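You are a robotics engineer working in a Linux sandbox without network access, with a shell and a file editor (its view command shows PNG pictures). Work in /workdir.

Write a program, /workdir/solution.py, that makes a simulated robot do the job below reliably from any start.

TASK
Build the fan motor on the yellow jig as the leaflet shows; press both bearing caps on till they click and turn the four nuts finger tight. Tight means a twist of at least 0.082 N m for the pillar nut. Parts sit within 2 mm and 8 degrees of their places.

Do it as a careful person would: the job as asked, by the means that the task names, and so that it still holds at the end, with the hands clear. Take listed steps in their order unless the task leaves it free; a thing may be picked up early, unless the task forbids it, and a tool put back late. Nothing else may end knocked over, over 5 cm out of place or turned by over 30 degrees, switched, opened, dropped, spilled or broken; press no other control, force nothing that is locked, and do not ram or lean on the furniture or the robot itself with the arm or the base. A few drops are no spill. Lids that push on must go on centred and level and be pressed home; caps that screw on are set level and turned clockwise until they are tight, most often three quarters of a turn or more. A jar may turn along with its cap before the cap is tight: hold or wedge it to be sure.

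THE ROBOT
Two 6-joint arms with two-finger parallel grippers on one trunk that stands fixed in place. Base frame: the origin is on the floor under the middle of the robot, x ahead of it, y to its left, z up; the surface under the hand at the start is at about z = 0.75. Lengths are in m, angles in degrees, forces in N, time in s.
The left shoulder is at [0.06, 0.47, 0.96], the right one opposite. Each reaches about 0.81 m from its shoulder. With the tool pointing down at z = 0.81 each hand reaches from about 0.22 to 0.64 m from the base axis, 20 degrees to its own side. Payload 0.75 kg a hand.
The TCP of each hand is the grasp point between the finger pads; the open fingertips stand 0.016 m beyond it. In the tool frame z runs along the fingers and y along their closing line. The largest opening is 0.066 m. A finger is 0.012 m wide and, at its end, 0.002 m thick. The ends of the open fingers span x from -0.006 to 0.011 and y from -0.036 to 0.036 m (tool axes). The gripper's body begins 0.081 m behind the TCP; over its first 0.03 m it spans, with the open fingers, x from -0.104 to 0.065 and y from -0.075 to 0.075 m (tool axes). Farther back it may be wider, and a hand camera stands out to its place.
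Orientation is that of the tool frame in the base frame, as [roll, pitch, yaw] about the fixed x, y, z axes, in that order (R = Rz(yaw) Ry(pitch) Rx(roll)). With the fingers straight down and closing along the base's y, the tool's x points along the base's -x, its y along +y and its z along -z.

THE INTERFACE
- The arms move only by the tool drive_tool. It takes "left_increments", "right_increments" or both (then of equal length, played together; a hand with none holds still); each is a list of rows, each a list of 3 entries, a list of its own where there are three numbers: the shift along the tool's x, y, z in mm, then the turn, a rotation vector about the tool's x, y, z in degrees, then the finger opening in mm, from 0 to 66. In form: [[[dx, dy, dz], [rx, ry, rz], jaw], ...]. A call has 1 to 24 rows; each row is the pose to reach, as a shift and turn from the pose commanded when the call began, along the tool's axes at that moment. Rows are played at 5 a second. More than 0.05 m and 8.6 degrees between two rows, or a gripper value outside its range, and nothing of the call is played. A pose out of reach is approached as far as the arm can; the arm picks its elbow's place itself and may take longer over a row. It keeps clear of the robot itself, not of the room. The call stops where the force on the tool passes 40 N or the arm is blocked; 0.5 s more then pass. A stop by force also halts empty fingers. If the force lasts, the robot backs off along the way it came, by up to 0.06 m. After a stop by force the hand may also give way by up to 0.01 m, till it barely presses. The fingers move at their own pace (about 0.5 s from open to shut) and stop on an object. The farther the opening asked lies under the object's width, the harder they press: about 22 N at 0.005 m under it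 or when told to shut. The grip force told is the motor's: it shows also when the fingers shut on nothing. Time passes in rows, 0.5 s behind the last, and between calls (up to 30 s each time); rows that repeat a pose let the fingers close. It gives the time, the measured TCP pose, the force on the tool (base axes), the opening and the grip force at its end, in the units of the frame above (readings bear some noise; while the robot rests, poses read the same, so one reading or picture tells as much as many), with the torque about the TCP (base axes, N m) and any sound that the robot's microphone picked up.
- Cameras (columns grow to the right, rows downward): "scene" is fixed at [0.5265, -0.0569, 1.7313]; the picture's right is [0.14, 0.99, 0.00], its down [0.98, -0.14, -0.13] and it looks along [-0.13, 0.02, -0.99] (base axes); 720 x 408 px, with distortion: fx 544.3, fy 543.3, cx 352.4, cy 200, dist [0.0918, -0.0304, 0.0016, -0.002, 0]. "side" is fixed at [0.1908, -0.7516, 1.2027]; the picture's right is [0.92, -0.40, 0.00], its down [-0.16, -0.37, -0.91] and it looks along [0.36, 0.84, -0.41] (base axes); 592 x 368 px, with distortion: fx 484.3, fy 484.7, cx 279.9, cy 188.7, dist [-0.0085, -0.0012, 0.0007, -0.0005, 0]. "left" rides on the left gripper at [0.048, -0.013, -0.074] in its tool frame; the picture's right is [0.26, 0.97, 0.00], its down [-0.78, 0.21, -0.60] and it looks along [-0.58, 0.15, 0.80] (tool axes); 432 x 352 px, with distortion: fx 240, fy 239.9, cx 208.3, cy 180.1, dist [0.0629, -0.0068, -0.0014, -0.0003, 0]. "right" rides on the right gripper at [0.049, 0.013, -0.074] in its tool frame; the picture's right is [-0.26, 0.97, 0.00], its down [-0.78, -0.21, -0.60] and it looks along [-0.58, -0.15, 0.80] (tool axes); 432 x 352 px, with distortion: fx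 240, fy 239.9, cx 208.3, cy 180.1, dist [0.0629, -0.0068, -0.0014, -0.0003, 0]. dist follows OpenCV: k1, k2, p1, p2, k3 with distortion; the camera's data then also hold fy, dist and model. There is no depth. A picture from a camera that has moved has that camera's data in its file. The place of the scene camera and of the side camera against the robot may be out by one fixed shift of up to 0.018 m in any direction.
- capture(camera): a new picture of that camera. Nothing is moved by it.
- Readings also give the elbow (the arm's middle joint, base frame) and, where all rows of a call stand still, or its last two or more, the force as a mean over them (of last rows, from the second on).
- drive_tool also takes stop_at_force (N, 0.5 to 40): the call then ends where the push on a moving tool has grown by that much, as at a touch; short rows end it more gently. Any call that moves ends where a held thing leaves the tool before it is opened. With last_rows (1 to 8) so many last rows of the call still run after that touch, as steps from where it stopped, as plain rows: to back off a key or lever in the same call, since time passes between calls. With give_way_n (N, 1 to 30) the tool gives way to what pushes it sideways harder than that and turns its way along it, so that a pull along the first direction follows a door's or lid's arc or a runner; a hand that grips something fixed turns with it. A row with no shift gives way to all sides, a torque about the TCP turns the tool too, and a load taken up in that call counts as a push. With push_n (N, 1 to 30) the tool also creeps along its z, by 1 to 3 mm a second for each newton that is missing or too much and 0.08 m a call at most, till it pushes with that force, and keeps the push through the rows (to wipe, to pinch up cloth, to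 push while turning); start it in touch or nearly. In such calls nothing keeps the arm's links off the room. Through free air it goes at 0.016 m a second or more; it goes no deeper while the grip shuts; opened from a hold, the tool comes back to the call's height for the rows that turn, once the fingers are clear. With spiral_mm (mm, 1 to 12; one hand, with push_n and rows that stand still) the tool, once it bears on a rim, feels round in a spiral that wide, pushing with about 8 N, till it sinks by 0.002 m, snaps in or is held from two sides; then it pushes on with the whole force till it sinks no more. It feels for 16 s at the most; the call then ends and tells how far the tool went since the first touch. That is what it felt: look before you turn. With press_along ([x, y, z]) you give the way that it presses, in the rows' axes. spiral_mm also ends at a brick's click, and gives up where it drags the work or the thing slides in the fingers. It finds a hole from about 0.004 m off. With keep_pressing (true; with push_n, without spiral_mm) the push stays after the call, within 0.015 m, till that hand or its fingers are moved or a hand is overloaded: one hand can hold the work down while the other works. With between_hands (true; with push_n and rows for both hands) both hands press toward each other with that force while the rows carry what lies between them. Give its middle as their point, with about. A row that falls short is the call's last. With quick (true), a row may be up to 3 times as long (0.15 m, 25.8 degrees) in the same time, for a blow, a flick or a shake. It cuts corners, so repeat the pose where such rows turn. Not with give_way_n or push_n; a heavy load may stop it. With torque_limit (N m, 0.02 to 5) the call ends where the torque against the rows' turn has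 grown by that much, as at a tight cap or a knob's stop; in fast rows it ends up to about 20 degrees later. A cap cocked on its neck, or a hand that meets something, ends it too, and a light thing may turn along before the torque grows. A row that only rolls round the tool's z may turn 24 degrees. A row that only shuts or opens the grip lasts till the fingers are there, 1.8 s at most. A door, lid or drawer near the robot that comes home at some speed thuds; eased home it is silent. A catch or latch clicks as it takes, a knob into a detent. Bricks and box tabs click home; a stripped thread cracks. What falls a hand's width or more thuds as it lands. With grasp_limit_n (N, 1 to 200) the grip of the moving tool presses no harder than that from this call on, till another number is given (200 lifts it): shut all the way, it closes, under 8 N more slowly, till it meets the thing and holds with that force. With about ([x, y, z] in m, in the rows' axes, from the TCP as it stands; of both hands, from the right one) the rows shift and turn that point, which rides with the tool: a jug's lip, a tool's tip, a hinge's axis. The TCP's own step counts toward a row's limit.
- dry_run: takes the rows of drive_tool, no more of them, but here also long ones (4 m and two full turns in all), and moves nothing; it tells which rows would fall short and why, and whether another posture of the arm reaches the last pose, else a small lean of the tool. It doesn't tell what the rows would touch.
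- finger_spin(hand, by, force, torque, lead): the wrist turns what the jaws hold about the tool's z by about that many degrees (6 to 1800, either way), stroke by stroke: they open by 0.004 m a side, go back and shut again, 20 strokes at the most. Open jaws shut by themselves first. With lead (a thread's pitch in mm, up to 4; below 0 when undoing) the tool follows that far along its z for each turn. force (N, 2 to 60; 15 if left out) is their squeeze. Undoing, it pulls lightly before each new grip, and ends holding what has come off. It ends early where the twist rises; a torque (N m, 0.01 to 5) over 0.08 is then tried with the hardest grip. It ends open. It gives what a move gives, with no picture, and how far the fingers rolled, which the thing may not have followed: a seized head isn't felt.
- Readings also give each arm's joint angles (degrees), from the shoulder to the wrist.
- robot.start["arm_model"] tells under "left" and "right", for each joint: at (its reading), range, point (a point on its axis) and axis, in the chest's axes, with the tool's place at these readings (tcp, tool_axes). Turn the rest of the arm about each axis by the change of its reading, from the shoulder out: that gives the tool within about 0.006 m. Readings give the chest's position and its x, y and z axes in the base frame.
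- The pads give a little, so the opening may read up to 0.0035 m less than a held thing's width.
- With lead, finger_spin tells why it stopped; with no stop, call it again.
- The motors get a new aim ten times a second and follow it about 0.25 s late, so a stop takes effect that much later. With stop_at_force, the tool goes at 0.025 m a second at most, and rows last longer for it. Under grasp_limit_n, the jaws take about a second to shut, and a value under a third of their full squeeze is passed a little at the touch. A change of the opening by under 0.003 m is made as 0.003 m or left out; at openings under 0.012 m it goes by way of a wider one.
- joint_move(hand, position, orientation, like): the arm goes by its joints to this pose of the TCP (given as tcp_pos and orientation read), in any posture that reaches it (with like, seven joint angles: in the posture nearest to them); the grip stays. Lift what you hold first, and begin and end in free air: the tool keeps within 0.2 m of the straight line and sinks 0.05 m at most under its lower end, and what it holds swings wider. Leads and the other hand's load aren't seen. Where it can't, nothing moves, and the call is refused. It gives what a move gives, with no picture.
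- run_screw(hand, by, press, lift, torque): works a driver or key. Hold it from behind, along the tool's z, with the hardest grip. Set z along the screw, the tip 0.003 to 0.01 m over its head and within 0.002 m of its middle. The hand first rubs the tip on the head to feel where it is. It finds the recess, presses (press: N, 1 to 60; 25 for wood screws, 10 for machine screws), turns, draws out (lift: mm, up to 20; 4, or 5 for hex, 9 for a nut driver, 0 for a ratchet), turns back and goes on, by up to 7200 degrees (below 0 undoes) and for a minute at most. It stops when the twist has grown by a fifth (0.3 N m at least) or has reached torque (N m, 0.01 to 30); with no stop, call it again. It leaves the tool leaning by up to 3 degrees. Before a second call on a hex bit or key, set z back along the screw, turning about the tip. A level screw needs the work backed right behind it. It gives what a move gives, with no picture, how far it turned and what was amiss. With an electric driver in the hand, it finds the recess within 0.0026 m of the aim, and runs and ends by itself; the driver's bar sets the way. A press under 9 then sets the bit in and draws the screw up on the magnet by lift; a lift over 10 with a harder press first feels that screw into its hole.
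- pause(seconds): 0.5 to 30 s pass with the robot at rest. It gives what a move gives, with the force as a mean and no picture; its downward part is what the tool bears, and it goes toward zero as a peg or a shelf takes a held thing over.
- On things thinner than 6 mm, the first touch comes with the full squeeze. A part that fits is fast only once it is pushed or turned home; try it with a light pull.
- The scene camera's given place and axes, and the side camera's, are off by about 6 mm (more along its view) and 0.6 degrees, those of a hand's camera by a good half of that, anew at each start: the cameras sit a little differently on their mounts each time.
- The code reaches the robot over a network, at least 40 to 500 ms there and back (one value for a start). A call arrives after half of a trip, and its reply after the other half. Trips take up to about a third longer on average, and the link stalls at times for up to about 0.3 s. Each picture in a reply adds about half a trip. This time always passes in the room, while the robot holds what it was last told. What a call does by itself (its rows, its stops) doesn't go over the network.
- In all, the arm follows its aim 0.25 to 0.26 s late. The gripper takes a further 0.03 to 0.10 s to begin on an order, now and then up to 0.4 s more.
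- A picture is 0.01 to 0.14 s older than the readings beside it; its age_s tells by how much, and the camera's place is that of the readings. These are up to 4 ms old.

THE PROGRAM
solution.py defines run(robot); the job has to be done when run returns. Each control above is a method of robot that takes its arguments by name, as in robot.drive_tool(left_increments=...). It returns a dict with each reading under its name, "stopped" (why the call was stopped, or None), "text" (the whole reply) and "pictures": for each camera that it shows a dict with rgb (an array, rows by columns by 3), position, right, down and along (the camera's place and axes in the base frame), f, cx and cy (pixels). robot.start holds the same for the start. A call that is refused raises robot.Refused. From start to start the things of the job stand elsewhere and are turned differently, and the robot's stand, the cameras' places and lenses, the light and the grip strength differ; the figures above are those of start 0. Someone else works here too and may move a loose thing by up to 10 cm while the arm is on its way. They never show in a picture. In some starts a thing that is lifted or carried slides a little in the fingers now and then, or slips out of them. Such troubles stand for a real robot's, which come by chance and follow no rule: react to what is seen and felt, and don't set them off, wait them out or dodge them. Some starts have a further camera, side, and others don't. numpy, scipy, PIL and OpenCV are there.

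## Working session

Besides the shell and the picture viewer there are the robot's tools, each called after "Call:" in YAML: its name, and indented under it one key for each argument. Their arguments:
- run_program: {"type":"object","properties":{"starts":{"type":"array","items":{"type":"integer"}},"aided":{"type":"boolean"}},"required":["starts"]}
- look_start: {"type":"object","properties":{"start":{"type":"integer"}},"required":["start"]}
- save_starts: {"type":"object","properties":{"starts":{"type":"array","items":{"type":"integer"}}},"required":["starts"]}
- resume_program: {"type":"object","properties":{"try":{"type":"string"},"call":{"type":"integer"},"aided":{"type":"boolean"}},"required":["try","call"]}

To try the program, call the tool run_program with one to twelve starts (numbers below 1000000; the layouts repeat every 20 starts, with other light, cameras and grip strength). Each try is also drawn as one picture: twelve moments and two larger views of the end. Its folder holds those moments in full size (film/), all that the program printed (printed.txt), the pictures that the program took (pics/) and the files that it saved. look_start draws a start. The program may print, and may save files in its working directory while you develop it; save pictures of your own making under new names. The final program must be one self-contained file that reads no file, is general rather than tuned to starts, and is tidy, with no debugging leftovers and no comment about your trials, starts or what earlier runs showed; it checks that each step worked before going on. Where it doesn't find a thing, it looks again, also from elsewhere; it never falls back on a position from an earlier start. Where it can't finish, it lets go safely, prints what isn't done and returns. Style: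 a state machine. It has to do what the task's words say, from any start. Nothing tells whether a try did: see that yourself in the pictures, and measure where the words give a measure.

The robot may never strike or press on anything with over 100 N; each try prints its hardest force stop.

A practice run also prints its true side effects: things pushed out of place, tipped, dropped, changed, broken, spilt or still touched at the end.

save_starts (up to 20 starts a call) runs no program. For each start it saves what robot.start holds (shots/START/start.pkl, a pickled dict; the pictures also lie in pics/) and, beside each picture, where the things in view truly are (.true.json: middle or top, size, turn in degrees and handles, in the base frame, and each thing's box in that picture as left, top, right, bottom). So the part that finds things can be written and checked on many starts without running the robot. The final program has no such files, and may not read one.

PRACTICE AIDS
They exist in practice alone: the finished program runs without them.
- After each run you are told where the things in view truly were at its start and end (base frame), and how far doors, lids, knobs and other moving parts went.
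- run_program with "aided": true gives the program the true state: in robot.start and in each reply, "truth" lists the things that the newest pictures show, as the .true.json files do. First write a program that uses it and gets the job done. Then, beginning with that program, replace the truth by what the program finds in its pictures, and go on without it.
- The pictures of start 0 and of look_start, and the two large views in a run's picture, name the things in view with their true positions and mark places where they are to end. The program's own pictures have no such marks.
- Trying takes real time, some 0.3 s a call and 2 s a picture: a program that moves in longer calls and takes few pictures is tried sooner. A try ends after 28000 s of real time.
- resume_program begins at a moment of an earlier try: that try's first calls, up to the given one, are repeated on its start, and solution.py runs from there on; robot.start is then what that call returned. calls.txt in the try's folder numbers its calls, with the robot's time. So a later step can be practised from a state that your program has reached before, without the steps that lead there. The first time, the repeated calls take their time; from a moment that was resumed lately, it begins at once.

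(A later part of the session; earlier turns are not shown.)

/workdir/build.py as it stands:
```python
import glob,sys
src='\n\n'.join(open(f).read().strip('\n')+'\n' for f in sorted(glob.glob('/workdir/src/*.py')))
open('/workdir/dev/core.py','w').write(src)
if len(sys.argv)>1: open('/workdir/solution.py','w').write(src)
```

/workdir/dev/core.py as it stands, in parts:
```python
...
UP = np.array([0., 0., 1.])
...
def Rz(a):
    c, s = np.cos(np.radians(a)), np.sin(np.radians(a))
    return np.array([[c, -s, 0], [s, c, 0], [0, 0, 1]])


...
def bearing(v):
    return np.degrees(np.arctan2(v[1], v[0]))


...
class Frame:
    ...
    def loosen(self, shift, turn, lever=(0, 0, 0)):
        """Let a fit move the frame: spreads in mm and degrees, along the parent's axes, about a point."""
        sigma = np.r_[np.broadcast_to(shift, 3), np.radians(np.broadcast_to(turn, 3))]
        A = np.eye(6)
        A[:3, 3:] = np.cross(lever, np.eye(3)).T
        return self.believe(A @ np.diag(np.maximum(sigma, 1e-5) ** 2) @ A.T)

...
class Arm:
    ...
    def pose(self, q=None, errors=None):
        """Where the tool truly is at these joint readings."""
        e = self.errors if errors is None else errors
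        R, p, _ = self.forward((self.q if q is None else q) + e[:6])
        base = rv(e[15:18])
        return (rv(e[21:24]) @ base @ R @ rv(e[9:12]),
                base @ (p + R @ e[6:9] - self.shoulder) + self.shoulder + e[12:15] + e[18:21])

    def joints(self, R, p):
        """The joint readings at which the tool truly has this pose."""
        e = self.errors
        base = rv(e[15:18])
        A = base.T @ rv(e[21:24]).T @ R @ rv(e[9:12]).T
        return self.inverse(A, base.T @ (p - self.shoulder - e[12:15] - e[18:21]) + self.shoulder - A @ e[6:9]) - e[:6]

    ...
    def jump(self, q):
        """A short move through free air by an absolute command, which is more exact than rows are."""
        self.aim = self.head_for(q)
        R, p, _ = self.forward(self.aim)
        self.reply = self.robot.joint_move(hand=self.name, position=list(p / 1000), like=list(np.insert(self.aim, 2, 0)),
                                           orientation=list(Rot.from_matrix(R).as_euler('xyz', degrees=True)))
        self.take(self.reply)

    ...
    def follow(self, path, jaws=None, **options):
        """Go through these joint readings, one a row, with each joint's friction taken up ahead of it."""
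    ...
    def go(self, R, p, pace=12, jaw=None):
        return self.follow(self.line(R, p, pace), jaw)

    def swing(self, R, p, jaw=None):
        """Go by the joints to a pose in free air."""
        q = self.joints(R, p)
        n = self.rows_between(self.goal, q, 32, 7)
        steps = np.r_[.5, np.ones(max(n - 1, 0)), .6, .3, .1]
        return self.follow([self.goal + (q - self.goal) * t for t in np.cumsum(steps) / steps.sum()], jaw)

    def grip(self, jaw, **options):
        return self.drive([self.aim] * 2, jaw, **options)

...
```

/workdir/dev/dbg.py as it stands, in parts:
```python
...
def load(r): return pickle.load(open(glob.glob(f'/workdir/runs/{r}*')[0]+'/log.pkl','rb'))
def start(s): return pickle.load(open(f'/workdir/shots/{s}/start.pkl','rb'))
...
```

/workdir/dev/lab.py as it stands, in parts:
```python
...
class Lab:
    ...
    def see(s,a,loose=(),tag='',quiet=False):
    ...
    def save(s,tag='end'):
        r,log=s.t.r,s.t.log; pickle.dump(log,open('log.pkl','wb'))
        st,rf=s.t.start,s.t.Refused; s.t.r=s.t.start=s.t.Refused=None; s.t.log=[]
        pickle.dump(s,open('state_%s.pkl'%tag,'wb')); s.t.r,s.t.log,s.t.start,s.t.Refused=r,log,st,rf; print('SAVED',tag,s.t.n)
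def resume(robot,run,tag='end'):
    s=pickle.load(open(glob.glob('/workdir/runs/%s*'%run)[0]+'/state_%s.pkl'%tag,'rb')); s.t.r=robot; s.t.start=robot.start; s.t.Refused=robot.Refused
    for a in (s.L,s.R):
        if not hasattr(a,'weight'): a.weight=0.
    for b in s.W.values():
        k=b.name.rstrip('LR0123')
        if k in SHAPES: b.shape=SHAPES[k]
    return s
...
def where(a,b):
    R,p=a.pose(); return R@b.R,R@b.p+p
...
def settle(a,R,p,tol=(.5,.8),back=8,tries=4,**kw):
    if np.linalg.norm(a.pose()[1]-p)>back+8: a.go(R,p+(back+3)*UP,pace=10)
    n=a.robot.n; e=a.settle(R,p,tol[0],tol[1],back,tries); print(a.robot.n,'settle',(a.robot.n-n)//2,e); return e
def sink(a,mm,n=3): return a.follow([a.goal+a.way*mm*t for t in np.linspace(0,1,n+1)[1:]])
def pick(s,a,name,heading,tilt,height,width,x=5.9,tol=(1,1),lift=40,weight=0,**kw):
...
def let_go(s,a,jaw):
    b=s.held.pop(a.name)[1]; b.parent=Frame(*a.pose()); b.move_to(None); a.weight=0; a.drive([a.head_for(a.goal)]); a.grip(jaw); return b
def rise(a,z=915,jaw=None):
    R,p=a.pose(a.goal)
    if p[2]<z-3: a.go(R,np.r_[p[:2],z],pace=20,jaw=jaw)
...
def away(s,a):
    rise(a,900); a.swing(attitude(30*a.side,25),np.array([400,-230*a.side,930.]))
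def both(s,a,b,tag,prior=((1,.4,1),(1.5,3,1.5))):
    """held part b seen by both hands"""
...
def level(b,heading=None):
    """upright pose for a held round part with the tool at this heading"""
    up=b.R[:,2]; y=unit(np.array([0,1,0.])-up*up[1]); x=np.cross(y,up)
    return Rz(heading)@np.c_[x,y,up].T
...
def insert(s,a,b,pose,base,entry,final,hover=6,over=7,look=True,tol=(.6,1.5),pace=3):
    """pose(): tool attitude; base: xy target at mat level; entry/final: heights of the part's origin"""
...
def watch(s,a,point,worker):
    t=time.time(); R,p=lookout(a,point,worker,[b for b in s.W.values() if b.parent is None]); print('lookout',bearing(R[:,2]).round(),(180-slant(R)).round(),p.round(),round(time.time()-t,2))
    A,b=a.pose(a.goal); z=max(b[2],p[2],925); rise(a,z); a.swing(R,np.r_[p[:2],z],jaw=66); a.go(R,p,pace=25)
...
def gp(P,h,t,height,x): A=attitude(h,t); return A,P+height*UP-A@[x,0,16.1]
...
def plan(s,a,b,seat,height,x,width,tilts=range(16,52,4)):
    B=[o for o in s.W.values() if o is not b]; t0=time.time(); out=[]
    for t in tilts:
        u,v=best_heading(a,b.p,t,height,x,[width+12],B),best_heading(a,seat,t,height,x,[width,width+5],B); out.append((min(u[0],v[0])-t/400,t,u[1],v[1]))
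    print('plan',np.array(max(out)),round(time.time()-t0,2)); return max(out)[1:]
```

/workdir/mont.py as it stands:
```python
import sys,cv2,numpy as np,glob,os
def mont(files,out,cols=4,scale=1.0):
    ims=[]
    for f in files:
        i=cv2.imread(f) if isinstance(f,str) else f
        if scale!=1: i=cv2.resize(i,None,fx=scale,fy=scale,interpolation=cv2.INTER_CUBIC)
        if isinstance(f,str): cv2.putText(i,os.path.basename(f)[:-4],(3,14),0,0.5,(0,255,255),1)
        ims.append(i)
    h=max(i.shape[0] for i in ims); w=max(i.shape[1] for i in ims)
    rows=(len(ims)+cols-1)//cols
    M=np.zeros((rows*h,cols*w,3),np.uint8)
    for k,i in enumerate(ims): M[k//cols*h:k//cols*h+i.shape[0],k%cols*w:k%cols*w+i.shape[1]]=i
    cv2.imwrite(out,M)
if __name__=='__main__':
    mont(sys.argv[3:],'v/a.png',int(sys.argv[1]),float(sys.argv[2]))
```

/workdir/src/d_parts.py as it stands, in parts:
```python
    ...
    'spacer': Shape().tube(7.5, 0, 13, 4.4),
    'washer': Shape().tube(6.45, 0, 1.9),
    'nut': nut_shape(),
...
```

Call:
resume_program:
  try: "036_start9"
  call: 411

```text
start 9: the program ran to its end; ended at 708 s after 151 calls; force stops 0; side effects: none; picture: runs/037_start9/film.png
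truly, at the start (base frame, m): rear end bell middle [0.475, 0.075, 0.768], turned -90.0 degrees; front end bell middle [0.475, -0.195, 0.769], turned -90.0 degrees; stator middle [0.585, 0.075, 0.778], turned -90.0 degrees; armature middle [0.595, 0.165, 0.825], turned -90.0 degrees; nylon spacer middle [0.595, 0.215, 0.764], turned -90.0 degrees; shaft bush middle [0.455, 0.155, 0.763], turned -90.0 degrees; felt ring middle [0.455, 0.208, 0.762], turned -90.0 degrees; shaft bush middle [0.455, -0.275, 0.763], turned -90.0 degrees; felt ring middle [0.455, -0.328, 0.762], turned -90.0 degrees; fibre washer middle [0.57, -0.175, 0.769], turned -90.0 degrees; fibre washer middle [0.57, -0.223, 0.769], turned -90.0 degrees; fibre washer middle [0.57, -0.271, 0.769], turned -90.0 degrees; fibre washer middle [0.57, -0.319, 0.769], turned -90.0 degrees; bearing cap middle [0.515, 0.175, 0.764], turned -90.0 degrees; bearing cap middle [0.515, -0.295, 0.764], turned -90.0 degrees; pillar nut middle [0.62, -0.175, 0.769], turned -90.0 degrees
truly, at the end (base frame, m): rear end bell middle [0.52, -0.06, 0.792], turned -90.0 degrees; front end bell middle [0.52, -0.061, 0.833], turned -90.0 degrees; stator middle [0.52, -0.061, 0.812], turned -90.0 degrees; armature middle [0.52, -0.061, 0.833], turned -88.0 degrees; shaft bush middle [0.52, -0.061, 0.847], turned -69.0 degrees; felt ring middle [0.52, -0.061, 0.848], turned -66.0 degrees; fibre washer middle [0.543, -0.038, 0.843], turned -70.0 degrees; fibre washer middle [0.497, -0.038, 0.843], turned -94.0 degrees; fibre washer middle [0.543, -0.083, 0.843], turned -39.0 degrees; fibre washer middle [0.497, -0.083, 0.843], turned -67.0 degrees; bearing cap middle [0.52, -0.061, 0.849], turned -66.0 degrees; pillar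 nut middle [0.62, -0.175, 0.769], turned -90.0 degrees; pillar nut middle [0.62, -0.223, 0.769], turned -90.0 degrees; pillar nut middle [0.62, -0.271, 0.769], turned -90.0 degrees; pillar nut middle [0.62, -0.319, 0.769], turned -90.0 degrees; motor jig middle [0.52, -0.06, 0.805], turned -90.0 degrees
2] [-0.17  0.37 -5.31]
484 down [-1.07  0.61 87.53] want 88.3 [-3.3 -4.3  2.4]
485 home [-0.94  0.44 88.73] want 90 [ 5.5  6.7 -0.4]
True
490 check washer1 0.74/0.65 0.77/0.79 at [-23.26  22.11  83.72] [-0.25 -0.23  0.  ]
SAVED w1 490
plan [ 0.29 24.   21.32 70.76] 1.93
493 see pre 0.86 surprise [ 0.27  0.04 -0.09] [-0.08  0.09  0.08] ('washer2', np.float64(0.94))
496 settle 1 [-0.04  0.38 -0.1 ]
gap 11.0 21.7 [0.78 0.45 2.77]
499 see up 0.85 surprise [0.05 0.01 0.23] [-0.01 -0.    0.03] ('washer2', np.float64(0.77))
in hand [ 7.21  0.   15.16] [ 6.68  0.02 14.97] [-0.43  1.   -0.33]
lookout -19.0 55.0 [452. -60. 890.] 0.09
507 both over 0.72/0.76 0.71/0.71 sur [-0.24  0.36 -0.35] slid [-0.02  0.03  0.09] [ 0.05  0.88 -0.02] at [ 20.09 -21.61 111.19] [-0.75  0.45 49.5 ]
509 settle 1 [ 0.25 -0.4  -0.31]
511 both hov 0.73/0.89 0.70/0.00 sur [-0.17  0.08  0.14] slid [ 0.03 -0.02  0.01] [-0.15  0.06  0.07] at [ 22.09 -23.86  98.94] [-0.33  0.29 49.14]
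513 settle 1 [ 0.14 -0.12 -0.42]
515 both hov 0.74/0.85 0.71/0.99 sur [-0.06  0.19  0.16] slid [-0.01  0.06  0.02] [ 0.1   0.03 -0.05] at [ 22.3  -23.82  98.59] [-0.28  0.36 49.27]
516 down [-0.46 -0.15 86.68] want 88.3 [ 0.4 -0.2  1.6]
517 home [-0.02 -0.   86.75] want 90 [-7.4 -3.5 -0.1]
True
522 check washer2 0.71/0.78 0.70/0.81 at [ 22.66 -22.73  83.92] [-0.04 -0.16 -0.  ]
SAVED w2 522
plan [ 0.48 16.   16.49 41.52] 2.55
525 see pre 0.86 surprise [-0.01  0.03  0.39] [-0.06  0.02  0.1 ] ('washer3', np.float64(0.91))
534 settle 4 [0.03 0.55 0.47]
gap 11.299999999999999 22.0 [1.03 0.27 3.  ]
537 see up 0.85 surprise [ 0.05 -0.19  0.17] [-0.05  0.    0.03] ('washer3', np.float64(0.74))
in hand [ 7.52  0.   15.56] [ 7.    0.03 15.29] [-0.37  0.26 -0.18]
lookout -42.0 45.0 [406. -16. 916.] 0.15
545 both over 0.77/0.67 0.76/0.00 sur [ 0.09  0.09 -0.15] slid [-0.06 -0.04  0.12] [-0.08  1.41  0.03] at [-25.69 -21.53 109.73] [-0.5   1.69 25.38]
549 settle 2 [0.11 0.2  1.15]
551 both hov 0.76/0.77 0.75/0.00 sur [ 0.03 -0.09  0.11] slid [-0.03 -0.02  0.05] [ 0.01  0.12 -0.  ] at [-23.34 -22.47 100.03] [-0.06  0.19 25.05]
553 settle 1 [-0.25 -0.42  0.5 ]
555 both hov 0.74/0.70 0.74/0.82 sur [-0.04 -0.06  0.13] slid [-0.07 -0.02  0.13] [-0.01 -0.23  0.  ] at [-23.78 -23.02  99.42] [ 0.05 -0.1  25.15]
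556 down [ 0.36 -0.24 88.49] want 88.3 [-0.5 -1.   1.6]
557 home [-0.84 -0.1  89.06] want 90 [-5.1 -2.8 -0.8]
True
562 check washer3 0.74/0.65 0.77/0.81 at [-23.27 -22.81  83.64] [ 0.02 -0.14  0.  ]
SAVED w3 562
SAVED end 562
```

```bash
cd /workdir; head -32 runs/037_start9/printed.txt | cut -c1-170; python - <<'E'
import cv2,numpy as np,glob
f=sorted(glob.glob('runs/037_start9/o*hov.png'))[0]; g=sorted(glob.glob('runs/037_start9/o*washer3.png'))[0]
a=cv2.imread(f); b=cv2.imread(g)
b=cv2.resize(b,None,fx=a.shape[1]/b.shape[1],fy=a.shape[1]/b.shape[1]); cv2.imwrite('v/a.png',cv2.resize(np.vstack([a,b]),None,fx=.75,fy=.75))
E
```

```text
415 settle 1 [-0.63  0.53 -0.68]
   !! 417 drive_tool None ['heard: snap']
417 6 [ 3.3  3.1 10.5] [ 0.15  0.86 -0.35] ['heard', 'pictures']
422 check pressed 0.76/0.67 0.72/0.69 at [-0.67 -0.7  83.56] [0.54 2.09 0.  ]
SAVED pressed 422
plan [ 0.34 28.   30.05 41.86] 1.66
426 see pre 0.8 surprise [0.45 0.41 0.16] [0.04 0.   0.06] ('washer0', np.float64(0.8))
429 settle 1 [ 0.24 -0.62 -0.3 ]
gap 11.0 22.2 [-2.15 -0.31  3.21]
432 see up 0.81 surprise [ 0.21 -0.33  0.34] [ 0.02 -0.01 -0.04] ('washer0', np.float64(0.7))
in hand [ 6.53  0.   15.41] [ 5.55  0.03 14.99] [-1.08 -0.25 -0.1 ]
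lookout -66.0 55.0 [508.  14. 852.] 0.15
439 both over 0.60/0.78 0.77/0.49 sur [ 0.01 -0.15 -0.29] slid [-0.36 -0.08  0.66] [ 0.61  0.78 -0.33] at [ 19.9   24.37 110.92] [-0.95  0.43 12.39]
445 settle 3 [-0.2  -0.21  0.59]
447 both hov 0.64/0.61 0.77/0.20 sur [-0.01  0.2   0.14] slid [-0.02 -0.09  0.08] [ 0.05 -0.38 -0.03] at [22.09 21.63 98.9 ] [ 0.25 -0.41 11.68]
449 settle 1 [ 0.18 -0.35 -0.13]
451 both hov 0.63/0.65 0.77/0.42 sur [ 0.01 -0.03 -0.03] slid [-0.22 -0.08  0.45] [-0.08 -0.24  0.04] at [22.55 21.27 98.  ] [-0.03 -0.05 11.77]
452 down [ 0.88  0.19 87.22] want 88.3 [0.1 1.7 2.8]
453 home [ 0.56  0.09 86.9 ] want 90 [-4.  -3.4  1.8]
True
458 check washer0 0.78/0.84 0.84/0.85 at [22.46 22.34 83.8 ] [-0.08  0.14  0.  ]
SAVED w0 458
plan [ 0.38 24.   25.84 20.66] 2.2
461 see pre 0.85 surprise [0.37 0.12 0.22] [-0.07  0.05  0.06] ('washer1', np.float64(0.91))
464 settle 1 [ 0.19  0.41 -0.05]
gap 11.299999999999999 22.5 [0.99 0.22 2.01]
467 see up 0.85 surprise [ 0.11 -0.12  0.18] [-0.07  0.01 -0.  ] ('washer1', np.float64(0.76))
in hand [ 6.32  0.   14.62] [ 5.77  0.02 14.48] [-0.38  1.15  0.2 ]
lookout -69.0 55.0 [458.  47. 890.] 0.15
475 both over 0.79/0.65 0.72/0.00 sur [-0.26  0.01 -0.21] slid [-0.03 -0.09 -0.02] [ 0.51  0.11 -0.24] at [-23.47  22.08 110.88] [-0.46 -0.4  -5.25]
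477 settle 1 [-0.14 -0.38 -0.46]
479 both hov 0.79/0.73 0.72/0.00 sur [-0.27 -0.13  0.16] slid [ 0.01 -0.01  0.14] [ 0.05  0.29 -0.02] at [-23.62  21.78  98.5 ] [-0.44  0.25 -5.34]
```

View /workdir/v/a.png

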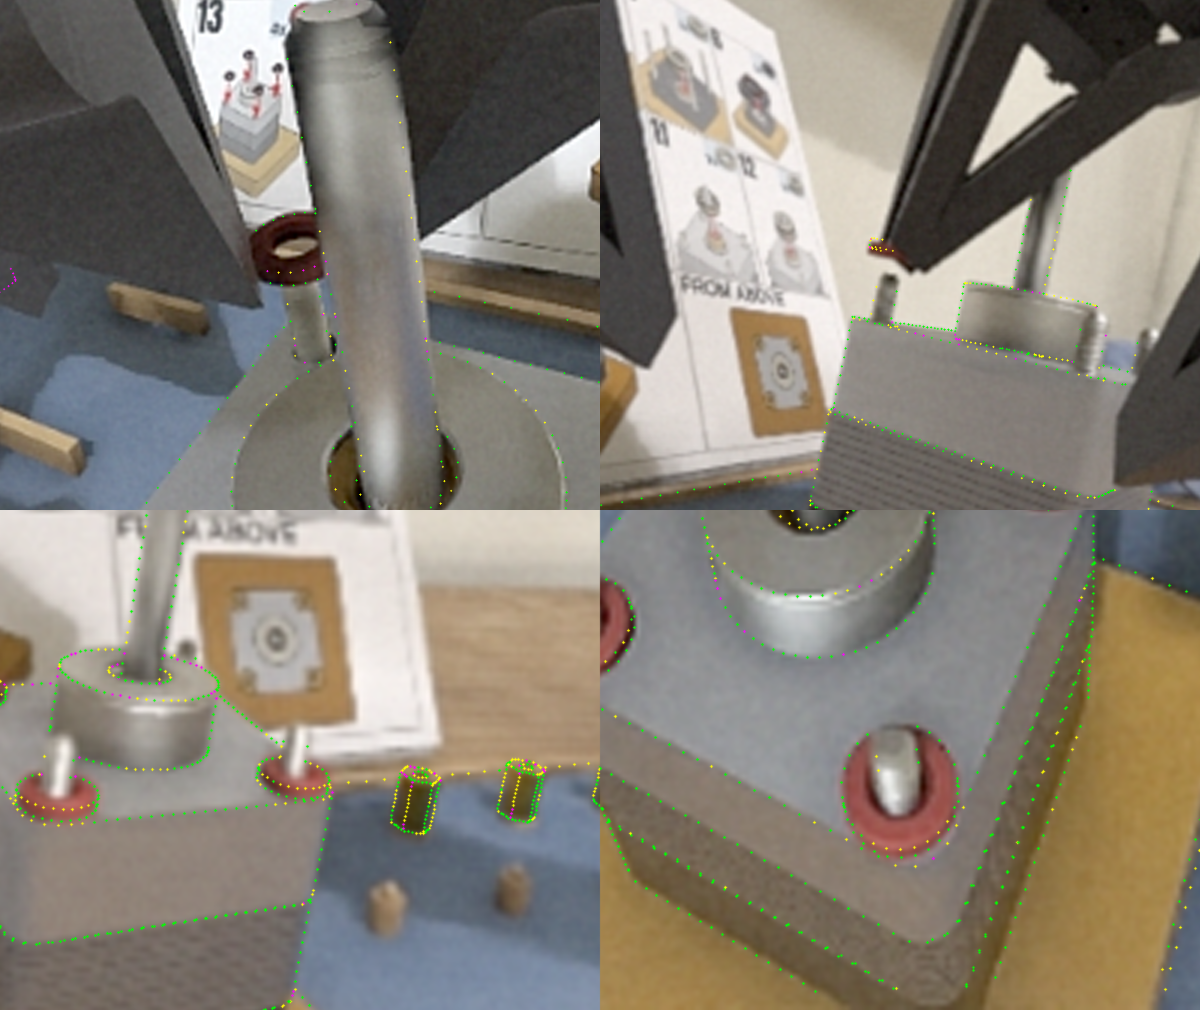

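```bash
cd /workdir
sed -i "s/'washer': Shape().tube(6.45, 0, 1.9)/'washer': Shape().tube(6.4, 0, 2.2, 3.3)/" src/d_parts.py; python build.py
cat >> dev/lab.py <<'E'
def put_nut(s,b,c,tilts,h2=None,height=13):
    L,R,W=s.L,s.R,s.W; J=W['jig'].p; base=J+[*c,0]
    t,h1,h3=plan(s,R,b,base+92*UP,height,5.9,13,tilts); h2=h3 if h2 is None else h2
    T=lambda z:(level(b,h2),base+z*UP-level(b,h2)@b.p)
    rise(R,925); pick(s,R,b.name,0,t,height,13,lift=30,tol=(.8,.8))
    watch(s,L,base+95*UP,[T(z) for z in (95,88,150)]+[gp(base+90*UP,h,t,13,5.9) for h in (h2-30,h2-60,h2-90)])
    R.go(R.pose(R.goal)[0],np.r_[R.pose()[1][:2],T(150)[1][2]],pace=20); R.swing(*T(150)); R.go(*T(112),pace=15); both(s,R,b,'over',((1,.4,1),(3,6,3)))
    for k in range(2):
        settle(R,*T(98),tol=(.4,1.5)); both(s,R,b,'hov'); e=where(R,b)[1]-base
        if np.hypot(*e[:2])<.6: break
    sink(R,9,4); print('sunk',where(R,b)[1]-base,R.force); both(s,R,b,'on')
    return t
E
cat > solution.py <<'E'
import sys; sys.path.insert(0,'/workdir/dev')
from lab import *
def run(robot):
    s=resume(robot,'037'); L,R,W=s.L,s.R,s.W; J=W['jig'].p; b=W['nut0']; c=(-22.5,-22.5); base=J+[*c,0]
    t=put_nut(s,b,c,[25],100); s.save('on'); away(s,L)
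    h0,h1=100,-20; z=92; a=R
    arc=lambda h0,h1,z,n:[a.joints(*gp(base+z*UP,h,t,13,5.9)) for h in np.linspace(h0,h1,n+1)[1:]]
    for k in range(28):
        if k: a.grip(0)
        a.follow(arc(h0,h1,z-1.5,17)); A,p=a.pose(); e=p+A@[5.9,0,16.1]-base-13*UP; F,T,g,lag=a.force,a.torque,a.gap,(a.q-a.aim)[5]
        if not k: let_go(s,a,20)
        else: a.grip(20)
        z=max(z-.26,86.2)
        a.follow(arc(h1,h0,z,17)); A,p=a.pose(); e2=p+A@[5.9,0,16.1]-base-13*UP
        if k%4==3: a.jump(a.goal)
        print(k,'gap %.1f'%g,e.round(1),F,T,round(lag,2),'back',e2.round(1),a.torque[2],round((a.q-a.aim)[5],2))
        if k%3==0:
            b.R=Rz(h0); b.p=base+z*UP; s.see(a,[b.loosen((.3,.3,2),(1,1,15))],tag='n',quiet=True); print('   nut',b.p-base,bearing(b.R[:,0]).round(),a.reply['clock'])
        if k==17: s.save('near')
    s.save()
E
```

```text
(no output)
```

Call:
resume_program:
  try: "037_start9"
  call: 562

```text
start 9: the program ran to its end; ended at 1062 s after 169 calls; force stops 0; side effects: none; picture: runs/038_start9/film.png
truly, at the start (base frame, m): rear end bell middle [0.475, 0.075, 0.768], turned -90.0 degrees; front end bell middle [0.475, -0.195, 0.769], turned -90.0 degrees; stator middle [0.585, 0.075, 0.778], turned -90.0 degrees; armature middle [0.595, 0.165, 0.825], turned -90.0 degrees; nylon spacer middle [0.595, 0.215, 0.764], turned -90.0 degrees; shaft bush middle [0.455, 0.155, 0.763], turned -90.0 degrees; felt ring middle [0.455, 0.208, 0.762], turned -90.0 degrees; shaft bush middle [0.455, -0.275, 0.763], turned -90.0 degrees; felt ring middle [0.455, -0.328, 0.762], turned -90.0 degrees; fibre washer middle [0.57, -0.175, 0.769], turned -90.0 degrees; fibre washer middle [0.57, -0.223, 0.769],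 turned -90.0 degrees; fibre washer middle [0.57, -0.271, 0.769], turned -90.0 degrees; fibre washer middle [0.57, -0.319, 0.769], turned -90.0 degrees; bearing cap middle [0.515, 0.175, 0.764], turned -90.0 degrees; bearing cap middle [0.515, -0.295, 0.764], turned -90.0 degrees; pillar nut middle [0.62, -0.175, 0.769], turned -90.0 degrees
truly, at the end (base frame, m): rear end bell middle [0.519, -0.06, 0.792], turned -90.0 degrees; front end bell middle [0.519, -0.06, 0.833], turned -90.0 degrees; stator middle [0.519, -0.06, 0.812], turned -90.0 degrees; armature middle [0.518, -0.061, 0.833], turned -87.0 degrees; fibre washer middle [0.541, -0.037, 0.843], turned -73.0 degrees; fibre washer middle [0.496, -0.037, 0.843], turned -95.0 degrees; fibre washer middle [0.542, -0.082, 0.843], turned -40.0 degrees; fibre washer middle [0.497, -0.082, 0.843], turned -68.0 degrees; bearing cap middle [0.519, -0.06, 0.849], turned -65.0 degrees; pillar nut middle [0.497, -0.082, 0.854], turned -22.0 degrees; pillar nut middle [0.62, -0.223, 0.769], turned -90.0 degrees; pillar nut middle [0.62, -0.271, 0.769], turned -90.0 degrees; pillar nut middle [0.62, -0.319, 0.769], turned -90.0 degrees; motor jig middle [0.52, -0.06, 0.805], turned -90.0 degrees; motor tray middle [0.535, -0.06, 0.769], turned -90.0 degrees; motor leaflet middle [0.778, -0.078, 0.883], turned -88.0 degrees
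.   89.38] 99.0 831.9
7 gap 11.3 [-0.3  1.5 88.7] [-5.3 -4.9  0.5] [ 0.08 -0.08  0.05] -0.34 back [-0.6 -1.2 89.4] -0.02 0.09
8 gap 11.3 [-0.9  1.6 88.8] [-5.4 -4.9  2.6] [0.08 0.02 0.03] -0.34 back [-0.6 -0.2 88.5] 0.04 0.09
9 gap 11.3 [ 0.2  1.1 88.3] [-5.4 -5.2  2.3] [ 0.12 -0.03  0.02] -0.48 back [ 0.3 -1.5 86.8] -0.02 0.11
   nut [ 0.07 -0.   88.57] 99.0 865.2
10 gap 11.3 [-1.4  1.7 87. ] [-4.2 -4.5  0.2] [ 0.14 -0.11  0.04] -0.19 back [ 0.9 -0.1 88.1] -0.03 0.17
11 gap 11.3 [-0.2  1.4 87.9] [-4.5 -4.8 -0.1] [ 0.11 -0.11  0.07] -0.41 back [ 0.1 -0.7 87.5] -0.04 0.39
12 gap 11.3 [-0.3  1.3 87.8] [-1.8 -4.1 -0.4] [ 0.1  -0.07  0.06] -0.55 back [ 0.1  0.3 86.5] -0.01 0.28
   nut [-0.   -0.04 87.73] 99.0 898.2
13 gap 11.3 [ 0.5  0.9 86.5] [-1.3 -2.2 -0.6] [0.11 0.   0.04] -0.34 back [-0.5  0.2 86.7] 0.02 0.5
14 gap 11.3 [ 0.7  0.8 87. ] [-1.8 -3.  -0.4] [ 0.14 -0.06  0.06] -0.2 back [ 0.5 -0.9 86.5] -0.04 0.13
15 gap 11.3 [-0.8  1.4 86.5] [-3.5 -4.8  1.6] [0.12 0.01 0.06] -0.51 back [-0.6 -1.1 86.5] -0.04 -0.1
   nut [ 0.17 -0.05 86.93] 99.0 931.0
16 gap 11.3 [-0.5  1.5 86.5] [-3.1 -4.5  0.6] [ 0.13 -0.06  0.04] -0.2 back [-0.  -1.2 86.1] -0.07 0.05
17 gap 11.3 [-0.8  1.4 85.7] [-3.2 -3.6  1. ] [ 0.09 -0.07  0.17] -0.83 back [-0.7 -1.2 84.8] 0.0 0.17
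SAVED near 684
18 gap 12.7 [-1.7  1.6 85.4] [-4.1 -3.6  0.3] [ 0.11 -0.12  0.11] -0.47 back [ 0.1 -0.8 86. ] -0.02 0.37
   nut [ 0.1  -0.08 86.29] 136.0 963.0
19 gap 12.7 [-1.8  1.9 85.9] [-4.5 -4.1  0.4] [ 0.13 -0.03  0.11] -0.59 back [-0.3  0.3 85.8] 0.0 0.12
20 gap 13.0 [-1.7  1.7 85.7] [-3.8 -3.9  0.6] [ 0.06 -0.05  0.08] -0.32 back [-0.  -1.4 84.9] 0.01 0.32
21 gap 13.0 [-1.3  1.6 85.3] [-3.6 -4.1  1.3] [ 0.14 -0.01  0.09] -0.53 back [-0.8 -1.  84.3] -0.04 0.32
   nut [ 0.1  -0.12 86.36] 133.0 995.8
22 gap 13.0 [-1.3  1.4 85.1] [-5.  -3.8  0.9] [ 0.11 -0.03  0.07] -0.71 back [-0.1 -0.5 84.4] -0.01 0.04
23 gap 13.0 [-2.4  2.  84.8] [-4.2 -4.5  0.3] [ 0.1  -0.05  0.08] -0.26 back [-1.5 -1.2 84.6] -0.05 0.03
24 gap 13.0 [ 0.7  1.  85.1] [-5.1 -4.7  0.5] [ 0.18 -0.07  0.09] -0.54 back [-0.5 -1.  84.7] 0.0 0.04
   nut [ 0.07 -0.1  86.3 ] 131.0 1029.1
25 gap 13.0 [ 0.   1.1 84.6] [-3.6 -4.9  1.5] [ 0.11 -0.02  0.08] -0.39 back [ 0.1 -1.1 84.6] -0.06 0.2
26 gap 13.0 [-0.4  1.  84.9] [-4.2 -4.4  0.2] [ 0.08 -0.01  0.1 ] -0.58 back [-0.3  0.6 84.5] 0.0 0.23
27 gap 13.0 [-0.3  1.2 85. ] [-5.  -4.2  0. ] [ 0.07 -0.03  0.11] -0.99 back [ 0.  -0.6 83.9] 0.02 0.01
   nut [ 0.02 -0.08 86.33] 129.0 1062.1
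SAVED end 731
```

```bash
cd /workdir; cat runs/038_start9/printed.txt | cut -c1-150
```

```text
plan [ 0.94 25.   27.78 41.52] 0.28
565 see pre 0.85 surprise [ 0.31  0.08 -0.22] [-0.02  0.09  0.05] ('nut0', np.float64(0.83))
574 settle 4 [-0.05 -0.19 -0.23]
gap 11.299999999999999 22.1 [-4.1  -2.24  1.09]
577 see up 0.89 surprise [ 0.07 -0.21  0.05] [-0.06  0.06 -0.01] ('nut0', np.float64(0.97))
in hand [ 7.28  0.   24.97] [ 6.59  0.23 24.28] [ 0.12 -2.77  0.27]
lookout -2.0 55.0 [375. -90. 896.] 0.19
585 both over 0.80/0.95 0.69/0.57 sur [-0.01  0.48 -0.09] slid [-0.46 -0.14  0.99] [0.36 0.27 0.1 ] at [-23.43 -21.27 110.41] [ -0.91   0.09 100.5 ]
591 settle 3 [-0.13  0.22  0.62]
593 both hov 0.81/0.96 0.68/0.63 sur [-0.04  0.12  0.13] slid [-0.04  0.02 -0.02] [-0.09 -0.17  0.14] at [-23.16 -22.93  98.36] [  0.02   0.29 100.04]
595 settle 1 [-0.21 -0.18  0.54]
597 both hov 0.81/0.92 0.68/0.51 sur [0.05 0.09 0.27] slid [0.04 0.03 0.12] [-0.12  0.34 -0.08] at [-23.3  -23.36  98.  ] [ -0.28   0.59 100.1 ]
sunk [-0.04  0.5  91.85] [ 2.  -0.4  5.1]
600 both on 0.81/0.89 0.68/0.65 sur [-0.2   0.19  0.12] slid [-0.01 -0.1   0.33] [ 0.26  0.72 -0.23] at [-22.98 -22.77  91.46] [  0.13  -0.03 100.5 ]
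SAVED on 600
0 gap 11.3 [-2.7  2.1 87.4] [-3.6 -3.4 -1.8] [0.12 0.   0.02] -0.06 back [-2.4 -1.3 90.4] 0.01 0.23
   nut [-0.2  -0.02 90.9 ] 99.0 765.8
1 gap 11.3 [-1.1  1.5 91. ] [-4.9 -4.8  0.8] [ 0.06 -0.05 -0.01] -0.28 back [-0.1 -0.5 90.3] -0.03 0.23
2 gap 11.3 [-0.7  1.2 90.6] [-2.9 -3.4  0. ] [ 0.16 -0.04  0.04] -0.54 back [-0.8 -0.6 90.6] -0.01 0.26
3 gap 11.3 [-0.5  1.4 90.7] [-4.2 -4.6  0.2] [ 0.13 -0.02  0.07] -0.2 back [-0.1 -0.3 91.1] 0.04 -0.13
   nut [-0.01 -0.03 90.28] 99.0 799.4
4 gap 11.3 [-0.7  1.4 91. ] [-3.7 -4.   0.1] [0.11 0.01 0.04] -0.19 back [-0.1 -1.6 89.8] 0.01 0.23
5 gap 11.3 [-1.4  1.7 89.6] [-6.3 -5.8  1.7] [ 0.1  -0.04  0.05] -0.39 back [-0.5 -1.3 88.7] -0.02 0.04
6 gap 11.3 [-1.4  1.7 88.8] [-3.9 -4.5  0.5] [ 0.16 -0.02  0.  ] -0.17 back [ 0.4 -0.6 89.1] -0.04 0.53
   nut [ 0.05 -0.   89.38] 99.0 831.9
7 gap 11.3 [-0.3  1.5 88.7] [-5.3 -4.9  0.5] [ 0.08 -0.08  0.05] -0.34 back [-0.6 -1.2 89.4] -0.02 0.09
8 gap 11.3 [-0.9  1.6 88.8] [-5.4 -4.9  2.6] [0.08 0.02 0.03] -0.34 back [-0.6 -0.2 88.5] 0.04 0.09
9 gap 11.3 [ 0.2  1.1 88.3] [-5.4 -5.2  2.3] [ 0.12 -0.03  0.02] -0.48 back [ 0.3 -1.5 86.8] -0.02 0.11
   nut [ 0.07 -0.   88.57] 99.0 865.2
10 gap 11.3 [-1.4  1.7 87. ] [-4.2 -4.5  0.2] [ 0.14 -0.11  0.04] -0.19 back [ 0.9 -0.1 88.1] -0.03 0.17
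11 gap 11.3 [-0.2  1.4 87.9] [-4.5 -4.8 -0.1] [ 0.11 -0.11  0.07] -0.41 back [ 0.1 -0.7 87.5] -0.04 0.39
12 gap 11.3 [-0.3  1.3 87.8] [-1.8 -4.1 -0.4] [ 0.1  -0.07  0.06] -0.55 back [ 0.1  0.3 86.5] -0.01 0.28
   nut [-0.   -0.04 87.73] 99.0 898.2
13 gap 11.3 [ 0.5  0.9 86.5] [-1.3 -2.2 -0.6] [0.11 0.   0.04] -0.34 back [-0.5  0.2 86.7] 0.02 0.5
14 gap 11.3 [ 0.7  0.8 87. ] [-1.8 -3.  -0.4] [ 0.14 -0.06  0.06] -0.2 back [ 0.5 -0.9 86.5] -0.04 0.13
15 gap 11.3 [-0.8  1.4 86.5] [-3.5 -4.8  1.6] [0.12 0.01 0.06] -0.51 back [-0.6 -1.1 86.5] -0.04 -0.1
   nut [ 0.17 -0.05 86.93] 99.0 931.0
16 gap 11.3 [-0.5  1.5 86.5] [-3.1 -4.5  0.6] [ 0.13 -0.06  0.04] -0.2 back [-0.  -1.2 86.1] -0.07 0.05
17 gap 11.3 [-0.8  1.4 85.7] [-3.2 -3.6  1. ] [ 0.09 -0.07  0.17] -0.83 back [-0.7 -1.2 84.8] 0.0 0.17
SAVED near 684
18 gap 12.7 [-1.7  1.6 85.4] [-4.1 -3.6  0.3] [ 0.11 -0.12  0.11] -0.47 back [ 0.1 -0.8 86. ] -0.02 0.37
   nut [ 0.1  -0.08 86.29] 136.0 963.0
19 gap 12.7 [-1.8  1.9 85.9] [-4.5 -4.1  0.4] [ 0.13 -0.03  0.11] -0.59 back [-0.3  0.3 85.8] 0.0 0.12
20 gap 13.0 [-1.7  1.7 85.7] [-3.8 -3.9  0.6] [ 0.06 -0.05  0.08] -0.32 back [-0.  -1.4 84.9] 0.01 0.32
21 gap 13.0 [-1.3  1.6 85.3] [-3.6 -4.1  1.3] [ 0.14 -0.01  0.09] -0.53 back [-0.8 -1.  84.3] -0.04 0.32
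   nut [ 0.1  -0.12 86.36] 133.0 995.8
22 gap 13.0 [-1.3  1.4 85.1] [-5.  -3.8  0.9] [ 0.11 -0.03  0.07] -0.71 back [-0.1 -0.5 84.4] -0.01 0.04
23 gap 13.0 [-2.4  2.  84.8] [-4.2 -4.5  0.3] [ 0.1  -0.05  0.08] -0.26 back [-1.5 -1.2 84.6] -0.05 0.03
24 gap 13.0 [ 0.7  1.  85.1] [-5.1 -4.7  0.5] [ 0.18 -0.07  0.09] -0.54 back [-0.5 -1.  84.7] 0.0 0.04
   nut [ 0.07 -0.1  86.3 ] 131.0 1029.1
25 gap 13.0 [ 0.   1.1 84.6] [-3.6 -4.9  1.5] [ 0.11 -0.02  0.08] -0.39 back [ 0.1 -1.1 84.6] -0.06 0.2
26 gap 13.0 [-0.4  1.  84.9] [-4.2 -4.4  0.2] [ 0.08 -0.01  0.1 ] -0.58 back [-0.3  0.6 84.5] 0.0 0.23
27 gap 13.0 [-0.3  1.2 85. ] [-5.  -4.2  0. ] [ 0.07 -0.03  0.11] -0.99 back [ 0.  -0.6 83.9] 0.02 0.01
   nut [ 0.02 -0.08 86.33] 129.0 1062.1
SAVED end 731
```

```bash
cd /workdir
python - <<'E'
import pickle,cv2,numpy as np
from mont import mont
ims=[]
for s in (0,1,4,5,7,11,13,17):
    d=pickle.load(open(f'shots/{s}/start.pkl','rb'))
    P=d['pictures']; print(s,np.round(np.array(d['left_tcp_pos'])*1000),np.round(np.array(d['right_tcp_pos'])*1000),list(P),np.round(P['scene']['position'],2))
    row=[cv2.resize(P[k]['rgb'][...,::-1],(w,230)) for k,w in (('scene',400),('left',280),('right',280))]
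    ims.append(np.hstack(row))
mont(ims,'v/a.png',2)
E
```

```text
0 [ 349.   51. 1028.] [ 362. -206. 1000.] ['scene', 'right', 'left', 'side'] [ 0.53 -0.06  1.73]
1 [ 340.   94. 1006.] [ 384. -275. 1053.] ['scene', 'right', 'left', 'side'] [ 0.26 -0.77  1.25]
4 [ 348.   60. 1033.] [ 380. -314. 1085.] ['scene', 'right', 'left', 'side'] [ 0.54 -0.1   1.74]
5 [ 278.   81. 1068.] [ 308. -171. 1103.] ['scene', 'right', 'left', 'side'] [ 0.13 -0.67  1.32]
7 [ 284.   55. 1055.] [ 360. -212. 1040.] ['scene', 'right', 'left', 'side'] [ 0.13 -0.76  1.13]
11 [343.  80. 976.] [ 304. -180. 1071.] ['scene', 'right', 'left', 'side'] [ 0.06 -0.72  1.12]
13 [345.  67. 975.] [ 336. -248. 1069.] ['scene', 'right', 'left', 'side'] [ 0.29 -0.05  1.72]
17 [344.  72. 975.] [ 333. -252. 1032.] ['scene', 'right', 'left', 'side'] [ 0.33 -0.74  1.37]
```

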